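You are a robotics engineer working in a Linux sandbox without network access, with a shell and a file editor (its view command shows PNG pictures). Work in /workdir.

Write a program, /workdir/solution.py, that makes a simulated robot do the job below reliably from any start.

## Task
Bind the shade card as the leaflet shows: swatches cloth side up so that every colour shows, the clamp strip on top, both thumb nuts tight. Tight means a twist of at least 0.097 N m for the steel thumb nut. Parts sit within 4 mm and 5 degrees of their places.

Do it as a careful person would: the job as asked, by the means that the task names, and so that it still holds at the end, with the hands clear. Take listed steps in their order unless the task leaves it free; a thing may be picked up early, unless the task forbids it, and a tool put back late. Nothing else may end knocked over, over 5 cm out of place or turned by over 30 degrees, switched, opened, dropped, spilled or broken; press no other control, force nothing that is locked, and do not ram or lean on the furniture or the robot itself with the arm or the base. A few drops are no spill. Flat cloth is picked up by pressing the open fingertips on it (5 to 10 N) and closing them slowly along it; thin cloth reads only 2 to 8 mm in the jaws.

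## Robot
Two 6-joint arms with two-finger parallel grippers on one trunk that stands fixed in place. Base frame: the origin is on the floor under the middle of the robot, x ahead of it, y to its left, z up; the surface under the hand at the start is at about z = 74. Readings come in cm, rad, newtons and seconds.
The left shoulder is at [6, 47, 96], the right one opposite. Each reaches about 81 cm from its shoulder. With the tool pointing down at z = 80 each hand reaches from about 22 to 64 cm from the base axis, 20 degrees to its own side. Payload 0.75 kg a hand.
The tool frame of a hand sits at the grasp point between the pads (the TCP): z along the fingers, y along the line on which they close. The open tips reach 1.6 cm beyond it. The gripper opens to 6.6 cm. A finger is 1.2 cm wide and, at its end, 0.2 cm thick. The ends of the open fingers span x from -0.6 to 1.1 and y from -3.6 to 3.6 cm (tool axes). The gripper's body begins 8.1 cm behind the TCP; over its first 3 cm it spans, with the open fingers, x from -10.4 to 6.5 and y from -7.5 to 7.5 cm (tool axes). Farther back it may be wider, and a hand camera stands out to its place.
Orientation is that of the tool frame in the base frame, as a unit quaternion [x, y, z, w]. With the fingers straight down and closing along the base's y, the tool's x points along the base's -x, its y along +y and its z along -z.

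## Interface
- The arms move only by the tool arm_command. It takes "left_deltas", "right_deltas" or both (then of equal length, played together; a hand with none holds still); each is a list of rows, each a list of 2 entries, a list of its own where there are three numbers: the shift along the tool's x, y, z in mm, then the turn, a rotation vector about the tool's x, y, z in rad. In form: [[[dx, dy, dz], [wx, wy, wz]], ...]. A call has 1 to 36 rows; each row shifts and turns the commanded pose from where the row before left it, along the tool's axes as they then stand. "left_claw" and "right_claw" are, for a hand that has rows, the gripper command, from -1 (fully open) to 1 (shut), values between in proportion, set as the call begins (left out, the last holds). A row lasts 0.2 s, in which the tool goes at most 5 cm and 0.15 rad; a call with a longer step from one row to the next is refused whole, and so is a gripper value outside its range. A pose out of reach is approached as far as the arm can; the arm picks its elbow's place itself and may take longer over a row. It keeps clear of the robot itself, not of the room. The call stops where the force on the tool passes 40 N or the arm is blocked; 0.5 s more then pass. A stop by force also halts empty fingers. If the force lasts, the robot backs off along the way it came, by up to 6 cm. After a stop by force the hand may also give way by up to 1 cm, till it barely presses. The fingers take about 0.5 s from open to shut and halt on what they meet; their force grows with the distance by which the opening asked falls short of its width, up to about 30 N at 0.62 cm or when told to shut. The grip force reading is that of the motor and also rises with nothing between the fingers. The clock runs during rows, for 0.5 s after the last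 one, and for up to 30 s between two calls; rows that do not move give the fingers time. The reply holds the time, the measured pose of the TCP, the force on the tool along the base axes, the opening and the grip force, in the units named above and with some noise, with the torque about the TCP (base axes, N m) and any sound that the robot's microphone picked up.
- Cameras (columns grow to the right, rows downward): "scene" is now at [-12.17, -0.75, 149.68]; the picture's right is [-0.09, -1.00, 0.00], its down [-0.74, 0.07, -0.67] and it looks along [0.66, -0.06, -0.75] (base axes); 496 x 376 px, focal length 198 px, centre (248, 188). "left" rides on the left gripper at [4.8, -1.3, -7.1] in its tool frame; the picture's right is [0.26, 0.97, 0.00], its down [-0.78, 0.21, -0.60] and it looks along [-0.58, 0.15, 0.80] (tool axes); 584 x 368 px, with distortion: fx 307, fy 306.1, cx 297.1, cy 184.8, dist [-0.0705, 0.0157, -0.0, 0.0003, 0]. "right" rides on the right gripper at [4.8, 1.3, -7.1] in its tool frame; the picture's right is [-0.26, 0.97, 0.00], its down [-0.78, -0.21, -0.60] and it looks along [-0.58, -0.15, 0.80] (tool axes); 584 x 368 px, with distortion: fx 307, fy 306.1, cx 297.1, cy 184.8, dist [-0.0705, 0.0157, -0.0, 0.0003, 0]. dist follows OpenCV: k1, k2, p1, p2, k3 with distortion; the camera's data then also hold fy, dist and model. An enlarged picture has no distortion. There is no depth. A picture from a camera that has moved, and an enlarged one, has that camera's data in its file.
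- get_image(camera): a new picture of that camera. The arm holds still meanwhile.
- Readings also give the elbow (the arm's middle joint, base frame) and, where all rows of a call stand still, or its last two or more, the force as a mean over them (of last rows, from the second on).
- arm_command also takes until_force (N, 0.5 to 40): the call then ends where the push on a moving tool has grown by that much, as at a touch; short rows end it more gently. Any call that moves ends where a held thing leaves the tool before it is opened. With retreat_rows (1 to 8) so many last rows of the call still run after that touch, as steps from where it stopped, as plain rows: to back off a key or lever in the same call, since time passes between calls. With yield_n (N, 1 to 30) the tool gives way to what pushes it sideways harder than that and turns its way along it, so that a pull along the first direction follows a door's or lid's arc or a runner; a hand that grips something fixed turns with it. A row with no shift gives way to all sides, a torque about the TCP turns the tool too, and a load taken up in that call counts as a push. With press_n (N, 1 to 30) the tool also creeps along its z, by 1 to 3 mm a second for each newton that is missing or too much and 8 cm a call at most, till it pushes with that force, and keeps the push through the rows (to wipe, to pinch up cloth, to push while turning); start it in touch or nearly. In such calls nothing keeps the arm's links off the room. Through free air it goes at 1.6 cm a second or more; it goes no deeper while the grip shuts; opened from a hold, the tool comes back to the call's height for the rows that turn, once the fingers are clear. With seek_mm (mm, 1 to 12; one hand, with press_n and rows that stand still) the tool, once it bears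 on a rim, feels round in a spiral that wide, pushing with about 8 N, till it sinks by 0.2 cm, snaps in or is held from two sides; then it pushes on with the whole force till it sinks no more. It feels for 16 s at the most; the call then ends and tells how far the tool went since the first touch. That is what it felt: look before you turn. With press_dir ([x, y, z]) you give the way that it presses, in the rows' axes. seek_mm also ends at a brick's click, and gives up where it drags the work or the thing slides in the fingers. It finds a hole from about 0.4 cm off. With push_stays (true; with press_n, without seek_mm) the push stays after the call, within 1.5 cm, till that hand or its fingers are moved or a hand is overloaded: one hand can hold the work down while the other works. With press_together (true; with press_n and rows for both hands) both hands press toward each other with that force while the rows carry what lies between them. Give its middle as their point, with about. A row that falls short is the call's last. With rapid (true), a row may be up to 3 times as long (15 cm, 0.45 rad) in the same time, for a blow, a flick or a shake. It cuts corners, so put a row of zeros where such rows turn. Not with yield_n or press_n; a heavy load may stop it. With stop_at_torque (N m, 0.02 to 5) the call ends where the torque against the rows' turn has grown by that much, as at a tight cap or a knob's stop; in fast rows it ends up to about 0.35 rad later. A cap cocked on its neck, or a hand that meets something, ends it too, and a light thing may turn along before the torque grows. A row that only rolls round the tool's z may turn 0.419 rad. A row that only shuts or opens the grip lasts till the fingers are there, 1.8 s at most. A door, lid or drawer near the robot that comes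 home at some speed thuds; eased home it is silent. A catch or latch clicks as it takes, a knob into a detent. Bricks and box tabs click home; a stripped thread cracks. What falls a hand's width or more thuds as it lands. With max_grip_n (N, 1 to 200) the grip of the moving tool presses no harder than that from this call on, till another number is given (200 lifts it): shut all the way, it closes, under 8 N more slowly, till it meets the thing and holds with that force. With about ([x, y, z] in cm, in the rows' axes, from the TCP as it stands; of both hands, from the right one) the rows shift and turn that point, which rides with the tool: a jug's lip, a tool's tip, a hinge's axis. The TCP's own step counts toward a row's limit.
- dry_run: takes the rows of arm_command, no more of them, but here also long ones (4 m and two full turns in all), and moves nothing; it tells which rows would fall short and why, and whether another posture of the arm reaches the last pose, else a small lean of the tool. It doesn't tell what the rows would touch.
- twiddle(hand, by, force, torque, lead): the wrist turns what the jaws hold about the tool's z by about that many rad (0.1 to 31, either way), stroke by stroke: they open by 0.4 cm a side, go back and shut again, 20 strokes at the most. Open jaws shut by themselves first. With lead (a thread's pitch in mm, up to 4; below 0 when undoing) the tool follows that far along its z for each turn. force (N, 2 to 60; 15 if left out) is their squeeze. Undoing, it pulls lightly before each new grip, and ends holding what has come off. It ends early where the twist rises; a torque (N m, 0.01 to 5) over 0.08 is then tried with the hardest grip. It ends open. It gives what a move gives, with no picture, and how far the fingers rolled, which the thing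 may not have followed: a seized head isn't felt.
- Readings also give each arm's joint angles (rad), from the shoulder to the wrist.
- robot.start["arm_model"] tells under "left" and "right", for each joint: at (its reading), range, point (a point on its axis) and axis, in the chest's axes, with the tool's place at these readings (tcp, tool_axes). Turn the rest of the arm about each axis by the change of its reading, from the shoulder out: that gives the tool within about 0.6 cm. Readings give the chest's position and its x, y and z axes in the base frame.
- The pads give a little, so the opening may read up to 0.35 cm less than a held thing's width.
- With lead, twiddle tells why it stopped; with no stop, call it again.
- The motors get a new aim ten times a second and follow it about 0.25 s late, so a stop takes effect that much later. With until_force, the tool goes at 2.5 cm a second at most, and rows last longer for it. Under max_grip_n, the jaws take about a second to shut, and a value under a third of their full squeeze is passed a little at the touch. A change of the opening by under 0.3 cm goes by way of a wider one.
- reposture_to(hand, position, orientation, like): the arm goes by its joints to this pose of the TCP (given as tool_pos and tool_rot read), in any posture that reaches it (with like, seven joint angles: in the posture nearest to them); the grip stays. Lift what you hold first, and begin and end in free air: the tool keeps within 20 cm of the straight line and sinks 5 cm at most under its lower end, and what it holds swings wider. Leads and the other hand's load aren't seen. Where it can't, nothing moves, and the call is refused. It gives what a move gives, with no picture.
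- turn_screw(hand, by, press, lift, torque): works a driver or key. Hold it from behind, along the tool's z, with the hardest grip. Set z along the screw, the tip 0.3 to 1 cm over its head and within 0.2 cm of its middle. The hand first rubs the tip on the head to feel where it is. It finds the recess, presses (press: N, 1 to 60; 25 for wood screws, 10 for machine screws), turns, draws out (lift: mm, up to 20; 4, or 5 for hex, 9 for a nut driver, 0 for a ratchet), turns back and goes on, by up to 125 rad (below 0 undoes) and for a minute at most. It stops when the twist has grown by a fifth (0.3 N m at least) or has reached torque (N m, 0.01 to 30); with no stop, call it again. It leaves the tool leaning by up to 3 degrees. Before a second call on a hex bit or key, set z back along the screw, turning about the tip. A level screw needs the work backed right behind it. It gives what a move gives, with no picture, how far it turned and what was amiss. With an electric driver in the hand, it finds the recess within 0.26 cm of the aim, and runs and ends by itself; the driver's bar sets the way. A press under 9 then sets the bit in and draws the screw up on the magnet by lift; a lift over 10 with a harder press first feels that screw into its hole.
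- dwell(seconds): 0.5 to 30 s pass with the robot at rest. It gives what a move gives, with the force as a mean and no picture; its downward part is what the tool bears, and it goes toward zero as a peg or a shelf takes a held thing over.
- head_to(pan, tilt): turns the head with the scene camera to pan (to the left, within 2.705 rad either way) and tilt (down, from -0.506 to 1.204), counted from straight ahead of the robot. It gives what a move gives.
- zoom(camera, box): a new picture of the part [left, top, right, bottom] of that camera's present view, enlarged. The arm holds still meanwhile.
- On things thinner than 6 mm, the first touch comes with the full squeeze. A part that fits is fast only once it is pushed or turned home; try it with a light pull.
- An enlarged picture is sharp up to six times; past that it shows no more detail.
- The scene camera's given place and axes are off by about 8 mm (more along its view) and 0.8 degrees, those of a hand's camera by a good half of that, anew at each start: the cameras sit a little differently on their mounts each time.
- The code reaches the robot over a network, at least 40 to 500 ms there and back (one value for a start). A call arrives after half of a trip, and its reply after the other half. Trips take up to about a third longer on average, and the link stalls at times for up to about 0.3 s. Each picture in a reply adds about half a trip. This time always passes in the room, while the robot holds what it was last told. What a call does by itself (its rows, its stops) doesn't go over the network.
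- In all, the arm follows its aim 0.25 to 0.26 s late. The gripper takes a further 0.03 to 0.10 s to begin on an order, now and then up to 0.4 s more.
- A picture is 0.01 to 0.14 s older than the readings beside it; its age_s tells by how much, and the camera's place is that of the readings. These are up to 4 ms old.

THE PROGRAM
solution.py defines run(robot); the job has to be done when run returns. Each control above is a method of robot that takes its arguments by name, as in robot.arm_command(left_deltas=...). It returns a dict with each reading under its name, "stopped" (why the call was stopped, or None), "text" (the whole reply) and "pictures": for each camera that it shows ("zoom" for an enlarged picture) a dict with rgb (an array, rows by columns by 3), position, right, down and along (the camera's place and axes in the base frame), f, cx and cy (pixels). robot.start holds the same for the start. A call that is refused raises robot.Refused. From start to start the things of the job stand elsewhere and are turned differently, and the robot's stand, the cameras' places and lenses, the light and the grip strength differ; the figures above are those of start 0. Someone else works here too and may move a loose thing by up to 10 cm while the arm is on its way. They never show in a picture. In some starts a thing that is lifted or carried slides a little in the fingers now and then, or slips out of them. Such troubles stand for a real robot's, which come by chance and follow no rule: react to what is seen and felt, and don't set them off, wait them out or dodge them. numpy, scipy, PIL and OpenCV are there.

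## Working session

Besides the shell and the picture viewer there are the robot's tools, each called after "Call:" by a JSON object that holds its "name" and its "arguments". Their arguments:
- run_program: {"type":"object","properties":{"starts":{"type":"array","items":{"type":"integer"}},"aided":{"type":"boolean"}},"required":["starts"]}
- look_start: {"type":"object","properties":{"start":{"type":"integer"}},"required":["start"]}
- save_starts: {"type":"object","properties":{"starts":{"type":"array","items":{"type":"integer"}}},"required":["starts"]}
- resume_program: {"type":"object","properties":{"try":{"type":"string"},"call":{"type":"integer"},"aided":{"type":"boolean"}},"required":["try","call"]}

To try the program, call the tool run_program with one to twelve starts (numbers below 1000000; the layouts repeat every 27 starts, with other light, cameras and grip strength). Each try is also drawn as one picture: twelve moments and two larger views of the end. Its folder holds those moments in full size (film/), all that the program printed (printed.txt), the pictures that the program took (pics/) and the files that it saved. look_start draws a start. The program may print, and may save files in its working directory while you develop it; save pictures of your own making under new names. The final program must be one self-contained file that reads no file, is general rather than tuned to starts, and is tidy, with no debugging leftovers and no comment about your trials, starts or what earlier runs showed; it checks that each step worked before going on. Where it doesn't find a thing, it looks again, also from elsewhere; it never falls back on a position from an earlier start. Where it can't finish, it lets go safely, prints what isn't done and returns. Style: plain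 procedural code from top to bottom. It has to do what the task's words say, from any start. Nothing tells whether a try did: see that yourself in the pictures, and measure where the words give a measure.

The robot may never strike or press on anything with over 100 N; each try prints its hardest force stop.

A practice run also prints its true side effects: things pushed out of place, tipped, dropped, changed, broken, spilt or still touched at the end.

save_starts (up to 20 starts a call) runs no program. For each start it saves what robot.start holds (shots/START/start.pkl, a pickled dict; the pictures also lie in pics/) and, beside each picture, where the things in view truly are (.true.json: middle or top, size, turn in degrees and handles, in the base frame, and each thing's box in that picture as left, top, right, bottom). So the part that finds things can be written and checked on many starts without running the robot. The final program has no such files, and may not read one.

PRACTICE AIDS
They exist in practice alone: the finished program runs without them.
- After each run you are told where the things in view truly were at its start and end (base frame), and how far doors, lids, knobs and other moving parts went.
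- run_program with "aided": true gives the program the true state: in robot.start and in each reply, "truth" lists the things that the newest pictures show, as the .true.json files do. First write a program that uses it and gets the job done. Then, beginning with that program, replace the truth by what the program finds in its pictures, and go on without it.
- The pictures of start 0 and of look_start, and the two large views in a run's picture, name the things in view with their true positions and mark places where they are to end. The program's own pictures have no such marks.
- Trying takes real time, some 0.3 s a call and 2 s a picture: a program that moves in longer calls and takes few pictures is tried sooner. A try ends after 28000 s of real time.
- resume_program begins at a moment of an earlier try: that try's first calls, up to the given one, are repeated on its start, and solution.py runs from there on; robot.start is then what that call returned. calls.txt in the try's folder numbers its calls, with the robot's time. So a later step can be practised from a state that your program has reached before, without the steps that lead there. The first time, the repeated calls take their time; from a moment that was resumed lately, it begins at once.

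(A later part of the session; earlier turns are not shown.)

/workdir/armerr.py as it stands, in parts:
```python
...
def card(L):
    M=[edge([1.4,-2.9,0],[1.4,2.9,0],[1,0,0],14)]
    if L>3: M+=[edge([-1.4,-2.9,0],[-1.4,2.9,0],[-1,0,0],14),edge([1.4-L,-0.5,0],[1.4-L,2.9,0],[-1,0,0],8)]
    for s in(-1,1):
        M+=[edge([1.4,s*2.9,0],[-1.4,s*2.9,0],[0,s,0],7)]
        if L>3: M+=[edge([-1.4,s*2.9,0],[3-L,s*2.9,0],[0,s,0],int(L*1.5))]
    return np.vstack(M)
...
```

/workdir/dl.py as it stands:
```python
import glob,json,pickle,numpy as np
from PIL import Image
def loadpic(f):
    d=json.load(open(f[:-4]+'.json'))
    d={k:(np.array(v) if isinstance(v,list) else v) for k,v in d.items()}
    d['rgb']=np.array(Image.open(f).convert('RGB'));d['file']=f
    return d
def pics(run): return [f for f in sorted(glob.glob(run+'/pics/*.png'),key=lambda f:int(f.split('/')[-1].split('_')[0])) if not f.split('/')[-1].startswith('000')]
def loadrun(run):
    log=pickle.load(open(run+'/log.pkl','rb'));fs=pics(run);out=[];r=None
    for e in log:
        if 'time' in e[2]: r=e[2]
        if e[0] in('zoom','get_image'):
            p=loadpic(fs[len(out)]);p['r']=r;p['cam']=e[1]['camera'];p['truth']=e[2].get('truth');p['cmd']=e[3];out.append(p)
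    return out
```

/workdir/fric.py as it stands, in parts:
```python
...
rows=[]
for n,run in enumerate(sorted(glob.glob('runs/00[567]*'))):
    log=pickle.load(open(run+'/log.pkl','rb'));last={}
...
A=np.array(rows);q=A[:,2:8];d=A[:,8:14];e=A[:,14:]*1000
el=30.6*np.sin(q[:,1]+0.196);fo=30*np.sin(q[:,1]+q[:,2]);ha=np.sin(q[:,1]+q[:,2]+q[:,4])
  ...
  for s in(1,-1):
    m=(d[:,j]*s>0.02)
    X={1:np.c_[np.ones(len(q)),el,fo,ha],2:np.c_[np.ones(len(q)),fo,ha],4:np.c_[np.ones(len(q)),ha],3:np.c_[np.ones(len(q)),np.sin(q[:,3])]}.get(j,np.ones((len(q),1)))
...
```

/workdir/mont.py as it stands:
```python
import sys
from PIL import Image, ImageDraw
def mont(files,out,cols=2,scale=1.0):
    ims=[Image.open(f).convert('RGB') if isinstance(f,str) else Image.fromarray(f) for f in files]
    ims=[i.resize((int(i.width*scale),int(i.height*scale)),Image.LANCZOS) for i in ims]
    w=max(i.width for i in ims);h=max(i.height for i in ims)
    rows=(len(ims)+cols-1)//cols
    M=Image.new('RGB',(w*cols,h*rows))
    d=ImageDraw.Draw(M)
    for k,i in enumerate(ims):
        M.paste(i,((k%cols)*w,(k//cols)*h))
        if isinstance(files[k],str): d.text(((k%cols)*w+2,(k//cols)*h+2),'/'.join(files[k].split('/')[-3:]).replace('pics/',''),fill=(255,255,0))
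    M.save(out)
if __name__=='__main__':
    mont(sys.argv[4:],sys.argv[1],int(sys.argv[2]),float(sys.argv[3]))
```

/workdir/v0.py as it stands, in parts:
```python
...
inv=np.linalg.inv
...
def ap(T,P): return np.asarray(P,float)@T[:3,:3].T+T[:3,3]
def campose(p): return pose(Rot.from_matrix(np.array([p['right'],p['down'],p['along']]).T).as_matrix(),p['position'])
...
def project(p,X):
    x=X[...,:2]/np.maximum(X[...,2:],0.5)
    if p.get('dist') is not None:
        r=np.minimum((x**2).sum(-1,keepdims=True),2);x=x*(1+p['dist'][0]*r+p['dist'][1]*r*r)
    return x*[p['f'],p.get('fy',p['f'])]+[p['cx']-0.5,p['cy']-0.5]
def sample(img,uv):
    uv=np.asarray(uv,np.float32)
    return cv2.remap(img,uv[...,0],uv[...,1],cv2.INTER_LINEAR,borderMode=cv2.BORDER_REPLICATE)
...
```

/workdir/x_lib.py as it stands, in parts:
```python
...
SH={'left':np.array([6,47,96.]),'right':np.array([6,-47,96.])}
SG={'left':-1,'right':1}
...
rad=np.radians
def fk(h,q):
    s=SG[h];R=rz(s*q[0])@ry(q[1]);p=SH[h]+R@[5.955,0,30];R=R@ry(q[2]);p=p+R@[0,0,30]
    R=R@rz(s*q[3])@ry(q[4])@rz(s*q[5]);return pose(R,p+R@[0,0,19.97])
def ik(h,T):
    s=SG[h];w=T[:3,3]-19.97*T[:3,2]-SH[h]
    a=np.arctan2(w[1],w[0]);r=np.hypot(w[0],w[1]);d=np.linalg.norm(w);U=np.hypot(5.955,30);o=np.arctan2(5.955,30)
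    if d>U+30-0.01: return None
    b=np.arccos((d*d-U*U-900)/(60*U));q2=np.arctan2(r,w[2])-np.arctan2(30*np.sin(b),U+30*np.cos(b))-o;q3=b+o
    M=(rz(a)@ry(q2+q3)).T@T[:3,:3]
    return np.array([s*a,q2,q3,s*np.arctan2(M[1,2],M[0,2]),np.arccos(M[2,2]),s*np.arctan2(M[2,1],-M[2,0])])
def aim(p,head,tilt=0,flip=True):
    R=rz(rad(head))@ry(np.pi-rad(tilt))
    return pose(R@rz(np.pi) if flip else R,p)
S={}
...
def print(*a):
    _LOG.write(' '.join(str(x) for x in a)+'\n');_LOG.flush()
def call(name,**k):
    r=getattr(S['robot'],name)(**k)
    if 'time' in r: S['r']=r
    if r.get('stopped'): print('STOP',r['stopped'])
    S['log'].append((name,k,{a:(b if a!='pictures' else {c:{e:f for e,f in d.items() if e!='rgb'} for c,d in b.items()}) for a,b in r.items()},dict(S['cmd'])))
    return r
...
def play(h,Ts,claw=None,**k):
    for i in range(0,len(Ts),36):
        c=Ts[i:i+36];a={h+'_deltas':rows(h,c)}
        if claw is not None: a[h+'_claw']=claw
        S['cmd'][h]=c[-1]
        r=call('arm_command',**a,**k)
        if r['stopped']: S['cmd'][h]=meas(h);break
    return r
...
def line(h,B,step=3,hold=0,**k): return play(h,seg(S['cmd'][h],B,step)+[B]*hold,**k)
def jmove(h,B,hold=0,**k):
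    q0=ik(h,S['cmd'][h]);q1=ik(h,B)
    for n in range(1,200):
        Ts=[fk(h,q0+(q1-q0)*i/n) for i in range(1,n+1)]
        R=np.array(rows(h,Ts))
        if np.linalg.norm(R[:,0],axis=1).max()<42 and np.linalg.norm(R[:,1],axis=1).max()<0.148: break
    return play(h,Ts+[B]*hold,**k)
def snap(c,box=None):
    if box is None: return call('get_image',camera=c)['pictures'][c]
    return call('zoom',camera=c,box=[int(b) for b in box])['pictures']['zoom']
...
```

```bash
cd /workdir && cat > e5.py <<'E'
def sync(h,T):
    call('reposture_to',hand=h,position=T[:3,3].tolist(),orientation=Rot.from_matrix(T[:3,:3]).as_quat().tolist(),like=np.insert(ik(h,T),2,0).tolist())
    S['cmd'][h]=T
def main():
    rng=np.random.default_rng(int(S['r']['left_tool_pos'][0]*100))
    for h in SH: sync(h,aim([27,-SG[h]*42,96],SG[h]*20,0,False))
    for h in SH:
        s=SG[h]
        for k in range(16):
            while True:
                a=rng.uniform(15,65);r=rng.uniform(28,68)
                T=aim([6+r*np.cos(rad(a)),-s*(47-r*np.sin(rad(a))),87],s*(a-rng.uniform(15,60)),rng.choice([0,28,40]),k>=8)
                q=ik(h,T)
                if q is not None and q[2]>0.6 and abs(q[5])<2.9 and q[4]>0.35 and T[0,3]<58: break
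            jmove(h,T,hold=2)
            d=rng.choice([-1,1],6)*0.035
            play(h,[fk(h,q+d/2)]+[fk(h,q+d)]*3);play(h,[fk(h,q)]+[fk(h,q-d)]*3);play(h,[fk(h,q)]+[fk(h,q+d)]*3)
        jmove(h,aim([27,-s*42,96],s*20,0,False))
    h='right'
    for T in(aim([35.3,1.5,84],0,28),aim([31,1.5,82],0,30,False)):
        jmove(h,aim([30,-5,95],0,10,T[0,0]>0));line(h,T,hold=2);p=snap(h);snap(h,[170,80,430,245])
        line(h,aim([30,-5,95],0,10,T[0,0]>0))
    call('head_to',pan=2.5,tilt=0)
E
cat x_lib.py e5.py > solution.py
```

```text
(no output)
```

Call:
{"name": "run_program", "arguments": {"starts": [17,71,98], "aided": true}}

```text
start 17: the program ran to its end; ended at 252 s after 143 calls; force stops 0; side effects: none; picture: runs/009_start17/film.png
truly, at the start (base frame, cm): shade card base middle [44.7, 2.5, 77.3], turned 96.0 degrees; blue swatch middle [51.5, -21.2, 76.6], turned -91.0 degrees; red swatch middle [52.0, 18.3, 76.6], turned -91.0 degrees; green swatch middle [50.3, 38.3, 76.6], turned -91.0 degrees; yellow swatch middle [48.7, -10.6, 76.6], turned -91.0 degrees; grey swatch middle [48.2, 28.4, 76.6], turned -91.0 degrees; clamp strip middle [55.4, -32.2, 76.6], turned -91.0 degrees; steel thumb nut middle [49.1, -38.1, 75.9], turned -29.0 degrees; steel thumb nut middle [57.8, -10.1, 75.9], turned 20.0 degrees; pink face towel middle [44.4, -52.6, 76.3], its own corners [[52.6, -52.9, 75.7], [50.3, -60.5, 74.7], [46.9, -62.7, 75.8], [36.8, -45.1, 81.9]], 38% lying open; swatch board middle [51.9, 3.8, 75.2], turned -91.0 degrees; towel basket middle [54.5, -53.6, 77.0], turned -90.0 degrees
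truly, at the end (base frame, cm): shade card base middle [44.7, 2.5, 77.3], turned 96.0 degrees; blue swatch middle [51.5, -21.2, 76.6], turned -91.0 degrees; red swatch middle [52.0, 18.3, 76.6], turned -91.0 degrees; yellow swatch middle [48.7, -10.6, 76.6], turned -91.0 degrees; grey swatch middle [48.2, 28.4, 76.6], turned -91.0 degrees; clamp strip middle [55.4, -32.2, 76.6], turned -91.0 degrees; steel thumb nut middle [49.1, -38.1, 75.9], turned -29.0 degrees; steel thumb nut middle [57.8, -10.1, 75.9], turned 20.0 degrees; swatch board middle [51.9, 3.8, 75.2], turned -91.0 degrees

start 71: the program ran to its end; ended at 265 s after 143 calls; force stops 0; side effects: none; picture: runs/009_start71/film.png
truly, at the start (base frame, cm): shade card base middle [44.7, 2.5, 77.3], turned 96.0 degrees; blue swatch middle [51.5, -21.2, 76.6], turned -91.0 degrees; red swatch middle [52.1, 18.3, 76.6], turned -91.0 degrees; green swatch middle [50.3, 38.3, 76.6], turned -91.0 degrees; yellow swatch middle [48.7, -10.7, 76.6], turned -91.0 degrees; grey swatch middle [48.2, 28.4, 76.6], turned -91.0 degrees; clamp strip middle [55.4, -32.2, 76.6], turned -91.0 degrees; steel thumb nut middle [57.8, -10.1, 75.9], turned 20.0 degrees; swatch board middle [51.9, 3.8, 75.2], turned -91.0 degrees
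truly, at the end (base frame, cm): shade card base middle [44.7, 2.5, 77.3], turned 96.0 degrees; blue swatch middle [51.5, -21.2, 76.6], turned -91.0 degrees; red swatch middle [52.1, 18.3, 76.6], turned -91.0 degrees; green swatch middle [50.3, 38.3, 76.6], turned -91.0 degrees; yellow swatch middle [48.7, -10.7, 76.6], turned -91.0 degrees; grey swatch middle [48.2, 28.4, 76.6], turned -91.0 degrees; steel thumb nut middle [57.8, -10.1, 75.9], turned 20.0 degrees; swatch board middle [51.9, 3.8, 75.2], turned -91.0 degrees

start 98: the program ran to its end; ended at 243 s after 143 calls; force stops 0; side effects: none; picture: runs/009_start98/film.png
truly, at the start (base frame, cm): shade card base middle [44.7, 2.5, 77.3], turned 96.0 degrees; blue swatch middle [51.5, -21.2, 76.6], turned -91.0 degrees; red swatch middle [52.1, 18.3, 76.6], turned -91.0 degrees; green swatch middle [50.3, 38.3, 76.6], turned -91.0 degrees; yellow swatch middle [48.7, -10.7, 76.6], turned -91.0 degrees; grey swatch middle [48.2, 28.4, 76.6], turned -91.0 degrees; clamp strip middle [55.4, -32.2, 76.6], turned -91.0 degrees; steel thumb nut middle [57.8, -10.1, 75.9], turned 20.0 degrees; swatch board middle [51.9, 3.8, 75.2], turned -91.0 degrees; pink face towel middle [44.4, -52.6, 76.3], its own corners [[52.6, -52.9, 75.7], [50.3, -60.5, 74.7], [46.8, -62.8, 75.8], [36.8, -45.2, 81.9]], 38% lying open; towel basket middle [54.5, -53.6, 77.0], turned -90.0 degrees
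truly, at the end (base frame, cm): shade card base middle [44.7, 2.5, 77.3], turned 96.0 degrees; blue swatch middle [51.5, -21.2, 76.6], turned -91.0 degrees; red swatch middle [52.1, 18.3, 76.6], turned -91.0 degrees; green swatch middle [50.3, 38.3, 76.6], turned -91.0 degrees; yellow swatch middle [48.7, -10.7, 76.6], turned -91.0 degrees; grey swatch middle [48.2, 28.4, 76.6], turned -91.0 degrees; clamp strip middle [55.4, -32.2, 76.6], turned -91.0 degrees; steel thumb nut middle [57.8, -10.1, 75.9], turned 20.0 degrees; swatch board middle [51.9, 3.8, 75.2], turned -91.0 degrees
```

```bash
cd /workdir && sed -i "s/runs\/00\[567\]\*/runs\/009*/; s/d\[:,j\]\*s>0.02/d[:,j]*s>0.012/" fric.py && python3 fric.py; python3 - <<'E'
from dl import *
from mont import mont
a=pics('runs/009_start17');b=pics('runs/009_start71')
mont([a[1],a[3],b[1],b[3]],'m.png',2,1.3)
E
```

```text
0 1 195 mean 3.3 [3.28] std 3.1 within 2.9 grp [ 1  0 -1  0  0  0]
0 -1 193 mean -2.2 [-2.18] std 3.0 within 2.9 grp [ 1  0 -2  0  1  0]
1 1 167 mean -3.3 [-1.41 -0.5   0.28  1.95] std 4.5 within 4.1 grp [ 3  0 -3 -1  1  0]
1 -1 167 mean -36.4 [-6.96 -0.96 -0.68  3.38] std 4.5 within 4.0 grp [ 2 -1  1 -3  2 -1]
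2 1 186 mean 0.9 [ 2.22 -0.06 -0.18] std 6.1 within 5.7 grp [-3  0  1  2 -2  2]
2 -1 202 mean -13.3 [-2.8  -0.41 -2.36] std 6.9 within 6.4 grp [-5  2  1  0  0  1]
3 1 193 mean 1.1 [2.47 3.53] std 5.2 within 4.9 grp [-1  1  0  0  0  0]
3 -1 196 mean -4.9 [-2.67  4.25] std 5.2 within 4.9 grp [ 2 -1 -1  2  0 -2]
4 1 193 mean 4.6 [ 4.83 -4.11] std 5.1 within 4.9 grp [ 3 -1  0 -1 -1  0]
4 -1 197 mean -3.7 [-2.95 -5.27] std 5.1 within 4.9 grp [ 2 -1 -1  2  0 -1]
5 1 204 mean 3.8 [3.83] std 6.8 within 6.3 grp [-1 -1 -1 -1  1  2]
5 -1 190 mean -2.5 [-2.5] std 6.4 within 6.0 grp [ 0 -1 -2  0 -1  3]
```

View /workdir/m.png

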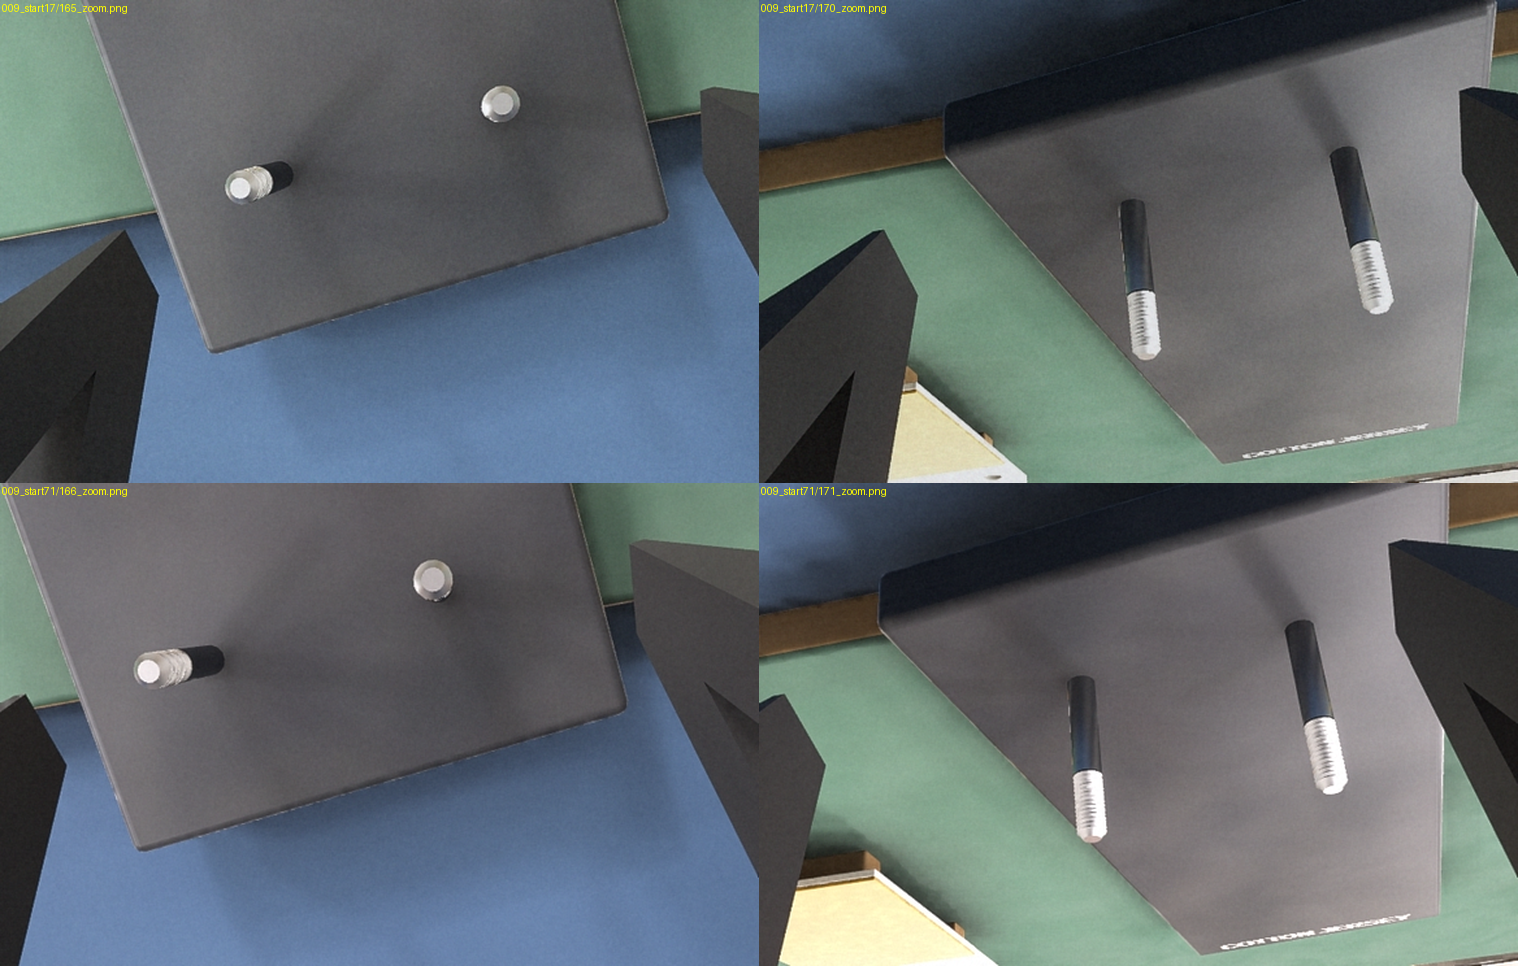

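```bash
cd /workdir
cat >> fric.py <<'E'
if len(sys.argv)>1:
  m=np.where((A[:,0]==0)&(A[:,1]==1))[0]
  for i in m[:44]: print(np.round(d[i]*1000).astype(int).clip(-99,99),np.round(e[i]).astype(int))
E
python3 fric.py 1 | tail -44 | tr -s ' '
```

```text
[ 99 99 -99 -99 -99 99] [ 1 -7 -4 -9 -13 5]
[ 35 30 -28 29 21 -31] [ 2 -2 -11 -3 1 1]
[-66 -31 53 -63 -59 63] [ -2 -41 6 -10 -10 9]
[ 64 36 -58 59 58 -58] [ 4 -7 -6 1 2 -4]
[-99 -1 -68 99 99 -99] [ -2 -33 -8 0 0 -2]
[-33 -25 21 -34 -25 -36] [ -4 -43 6 -1 -10 -1]
[ 60 31 -50 67 55 62] [ 6 -4 -14 2 5 6]
[-62 -33 53 -67 -56 -64] [ -2 -42 3 -1 -8 0]
[ 99 99 -99 -99 99 99] [ 3 -9 -7 -9 2 7]
[-31 -3 30 -39 -28 41] [ -1 -41 -2 -4 -5 1]
[ 68 42 -73 66 69 -69] [ 2 -13 1 -1 -5 1]
[-71 -25 56 -59 -63 60] [ 3 -58 14 -12 -12 11]
[-30 -37 32 -23 -33 -35] [ -2 -44 -4 -12 -4 0]
[ 65 28 -51 54 56 71] [ 3 -2 -23 3 10 -1]
[-62 -20 47 -62 -53 -65] [ -5 -52 0 -5 -8 -7]
[-99 -99 99 -25 -99 -99] [ -3 -43 2 2 2 -3]
[-36 0 -25 -28 -26 29] [-2 -9 -8 -5 -7 3]
[ 68 -36 56 56 59 -55] [ 0 -43 5 9 4 -12]
[-70 29 -50 -51 -66 48] [ 0 -2 -15 -9 0 10]
[ -1 84 -99 99 99 -99] [-3 -5 -9 0 6 -1]
[ 28 0 -33 37 38 25] [ 3 -40 -11 -2 3 9]
[-67 34 59 -66 -70 -62] [ 0 -4 0 -6 3 1]
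[ 64 -32 -59 66 67 62] [ 6 -42 -11 -2 5 9]
[-99 -99 99 -99 -99 99] [-10 -21 1 -14 -4 5]
[-48 -37 36 -42 22 -35] [ 3 -19 0 -8 9 5]
[ 70 50 -58 60 -56 78] [ 2 1 -13 2 -5 -3]
[-71 -48 59 -68 51 -71] [ 3 -21 -1 0 14 -2]
[ 99 99 -99 99 99 60] [ 10 3 -20 9 16 -3]
[-23 -8 19 39 -18 -34] [ -2 -24 -4 5 -1 -4]
[ 63 44 -60 -61 62 63] [ 6 2 -13 -4 7 3]
[-61 -41 59 56 -63 -59] [ -3 -27 -3 10 -1 -8]
[-99 99 -99 99 99 -99] [ -2 -12 -4 3 -4 -5]
[-33 28 35 -28 24 -38] [-4 -5 -4 -4 7 -2]
[ 63 -25 -64 65 -54 61] [ 3 -49 -10 1 -9 6]
[-63 29 62 -67 58 -61] [-4 -8 -1 -3 3 -3]
[ 99 -99 99 -99 -99 99] [ 0 -28 4 -8 -7 4]
[-30 -36 36 22 -35 43] [ -5 -27 3 5 -7 -5]
[ 65 46 -55 -66 59 -62] [ 1 -3 -12 1 4 -12]
[-66 -42 52 73 -58 54] [ -4 -30 6 -2 -8 4]
[ 99 99 -99 -99 99 99] [ 2 0 -9 -8 2 2]
[-29 -5 25 -40 -27 -30] [ -5 -31 1 -3 -6 -3]
[ 62 40 -58 68 60 66] [ 3 -1 -11 -1 5 1]
[-62 -40 56 -66 -57 -63] [ -5 -31 3 -6 -8 -6]
[ 31 36 23 -30 34 -33] [ 1 -7 4 -7 4 -2]
```

```bash
cd /workdir && cat > fric2.py <<'E'
import sys,io,contextlib
with contextlib.redirect_stdout(io.StringIO()): exec(open('fric.py').read())
from scipy.optimize import least_squares
m=(abs(d)>0.012).all(1);A=A[m];q=q[m];d=d[m];e=e[m];el=el[m];fo=fo[m]
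H=['left' if a<0 else 'right' for a in A[:,1]]
Js=[];G=[]
for h,x in zip(H,q):
    T=fk(h,x);J=[]
    for i in range(6):
        U=fk(h,x+np.eye(6)[i]*1e-5);J.append(np.r_[(U[:3,3]-T[:3,3])*10,1000*Rot.from_matrix(T[:3,:3].T@U[:3,:3]).as_rotvec(),(U[2,2]-T[2,2])*1000]/1e-2)
    J=np.array(J).T;Js.append(J[:6]);G.append(J[6])
Js=np.array(Js);G=np.array(G);s=np.sign(d)
def pred(x):
    sag=np.c_[0*el,x[0]*el+x[1]*fo+x[2]*G[:,1],x[3]*fo+x[4]*G[:,2],x[5]*G[:,3],x[6]*G[:,4],0*el]
    return sag+s*(x[7:13]+np.abs(sag)*np.r_[0,x[13],x[14],0,0,0])
f=lambda x:(np.einsum('nij,nj->ni',Js,e-pred(x))*[1,1,1,.15,.15,.15]).ravel()
r=least_squares(f,np.r_[-.7,-.4,0,-.2,0,0,0,np.ones(6)*3,.5,.5],loss='soft_l1');print(r.x);R=r.fun.reshape(-1,6)/[1,1,1,.15,.15,.15];print(len(R),R.std(0),1.5*np.median(abs(R),0))
print('rot resid norm pct',np.percentile(np.linalg.norm(R[:,3:],axis=1),[10,50,90,99]),'pos',np.percentile(np.linalg.norm(R[:,:3],axis=1),[10,50,90,99]))
mv=np.einsum('nij,nj->ni',Js,d*1000);sm=abs(d).max(1)<0.1
for i in np.where(sm)[0][:16]: print(R[i].round(1),mv[i].round(0))
print([round(np.corrcoef(R[sm,i],mv[sm,i])[0,1],2) for i in range(6)],[round(np.corrcoef(R[1:,i],R[:-1,i])[0,1],2) for i in range(6)])
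E
python3 fric2.py | tr -s ' '
```

```text
[-0.57 -0.48 -0.2 -0.22 3.75 8. 4.11 2.66 6.77 6.42 2.7 3.8 2.79 0.51 0.05]
324 [1.04 1.07 1.27 2.72 2.45 2.61] [0.92 1.05 1.03 2.59 2.48 2.65]
rot resid norm pct [ 1.9 3.91 6.17 10.27] pos [0.79 1.56 2.93 4.8 ]
[0.7 0.1 0.1 0.2 3.4 1.5] [ 5. -43. 6. 70. -81. 36.]
[ 0.3 -0.9 -1.2 0.1 4.2 -2.1] [-10. 43. -5. -61. 87. -38.]
[ 0. -0.8 0.1 -2.7 0.6 4.8] [ 22. 15. -6. -55. -28. -51.]
[-0. -1.6 0.7 -0.4 -1.4 1.8] [-48. -22. -10. 88. 57. 112.]
[-1.6 -2.1 -0. -2.9 2.6 -1.5] [ 47. 28. 11. -89. -62. -108.]
[-1.4 0.7 -0.4 -1.5 -2.4 -2.2] [ 1. -14. 26. 19. -52. -1.]
[ 0.9 2.2 0.2 3. 4.2 -0. ] [ -8. 29. -37. -19. 87. -15.]
[ 1.4 1.1 0.3 -3.9 -2.5 -3.4] [ 1. -29. 40. 25. -89. 7.]
[-0. -0.6 1.4 0.2 1.7 -1.4] [ 36. -2. -2. 47. -56. -161.]
[ 0. 1.2 -0.3 -1.3 2.6 4.4] [-35. 5. -5. -52. 64. 156.]
[-0.2 -1.4 -1.7 -7.5 -3.3 5.7] [ 24. 11. -4. 3. -35. 6.]
[ 1.3 -1.5 0.8 1.3 -1.3 0.1] [-50. -12. -13. -45. 74. -8.]
[-0. -1. 1.2 -1.6 -0.5 -0.8] [ 48. 16. 12. 28. -84. 21.]
[ 0. -0.8 1.1 0.7 0.3 -0.2] [-13. 8. 2. -15. 6. -26.]
[ 0.6 0. 1.5 0.6 -3.6 3.8] [ 25. -15. -1. 44. -3. 50.]
[-0.7 -0.2 1.7 -1.3 -3.6 -1.6] [-23. 16. 0. -44. 3. -45.]
[np.float64(-0.08), np.float64(0.03), np.float64(-0.13), np.float64(-0.01), np.float64(0.08), np.float64(-0.07)] [np.float64(0.31), np.float64(0.33), np.float64(0.27), np.float64(-0.11), np.float64(-0.06), np.float64(-0.0)]
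```

```bash
cd /workdir
cat > cols.py <<'E'
from v0 import *
from dl import *
out={}
for s in range(27):
    d=pickle.load(open(f'shots/{s}/start.pkl','rb'));p=d['pictures']['scene'];th=json.load(open(f'shots/{s}/pics/000_scene.true.json'))['things']
    C=inv(campose(p));sh=np.mean([(np.array(t['box'][:2])+t['box'][2:])/2-project(p,ap(C,t['centre'])) for t in th if t['name'].split()[0] in('green','grey','yellow') and 'swatch' in t['name']],0)-.25
    def col(P):return np.median(sample(p['rgb'].astype(np.float32),(project(p,ap(C,P))+sh)[None])[0],0)
    c={}
    g=np.mgrid[-1:1:5j,-1:1:5j,0:1].reshape(3,-1).T
    for t in th:
        if t['name']=='swatch board':
            c['board']=col(g*[14,38,0]+t['centre']);c['mat']=col(g*[3,15,0]+[25,2,74]);c['wood']=col(g*[3,5,0]+[28,-28,74]);c['woodL']=col(g*[3,5,0]+[28,35,74])
        elif 'swatch' in t['name'] or 'strip' in t['name'] or 'base' in t['name']: c[t['name']]=col(g*[.5,1,0]+t['centre']-[1.4*('swatch' in t['name']),0,0])
    for k,v in c.items():
        l=np.log((v+8)/(c['board']+8)*np.array([80,118,96]));out.setdefault(k,[]).append(np.r_[v,l[0]-l[1],l[2]-l[1],l.mean()])
for k,v in out.items():
    v=np.array(v);print(k.ljust(16),np.median(v,0),1.5*np.median(abs(v-np.median(v,0)),0)[3:])
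v=np.array(out['board']);print(v[:,:3].min(0),v[:,:3].max(0),np.log((v[:,[0,2]]+8)/(v[:,1:2]+8)).T)
E
python3 cols.py
```

```text
shade card base  [64.24 63.19 62.12 -0.16 -0.03  4.3 ] [0.03 0.01 0.06]
blue swatch      [59.81 65.77 86.84 -0.26  0.22  4.39] [0.02 0.02 0.03]
red swatch       [135.54  64.31  71.03   0.49   0.03   4.56] [0.04 0.01 0.03]
green swatch     [166.   196.53 143.05  -0.36  -0.36   5.19] [0.03 0.02 0.03]
yellow swatch    [183.3  141.52  55.57   0.06  -0.9    4.84] [0.01 0.02 0.03]
grey swatch      [137.28 136.52 139.04  -0.18  -0.03   5.02] [0.02 0.01 0.02]
clamp strip      [96.62 61.81 39.8   0.2  -0.4   4.28] [0.07 0.07 0.23]
board            [80.6  99.46 84.02 -0.39 -0.21  4.57] [0. 0. 0.]
mat              [ 65.49  84.68 109.31  -0.4    0.19   4.56] [0.02 0.01 0.03]
wood             [165.18 127.59  88.3    0.06  -0.39   4.91] [0.02 0.01 0.05]
woodL            [207.89 171.39 128.91  -0.01  -0.32   5.2 ] [0.03 0.01 0.04]
[68.37 82.61 67.39] [ 92.   119.22 101.53] [[-0.2  -0.25 -0.19 -0.17 -0.22 -0.24 -0.14 -0.18 -0.18 -0.19 -0.2  -0.22 -0.2  -0.07 -0.24 -0.21 -0.31 -0.25 -0.2  -0.2  -0.19 -0.23 -0.17 -0.15 -0.16 -0.24 -0.2 ]
 [-0.18 -0.17 -0.15 -0.17 -0.17 -0.15 -0.18 -0.14 -0.2  -0.19 -0.18 -0.17 -0.1  -0.19 -0.16 -0.13 -0.11 -0.18 -0.16 -0.18 -0.21 -0.16 -0.17 -0.17 -0.2  -0.15 -0.16]]
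```

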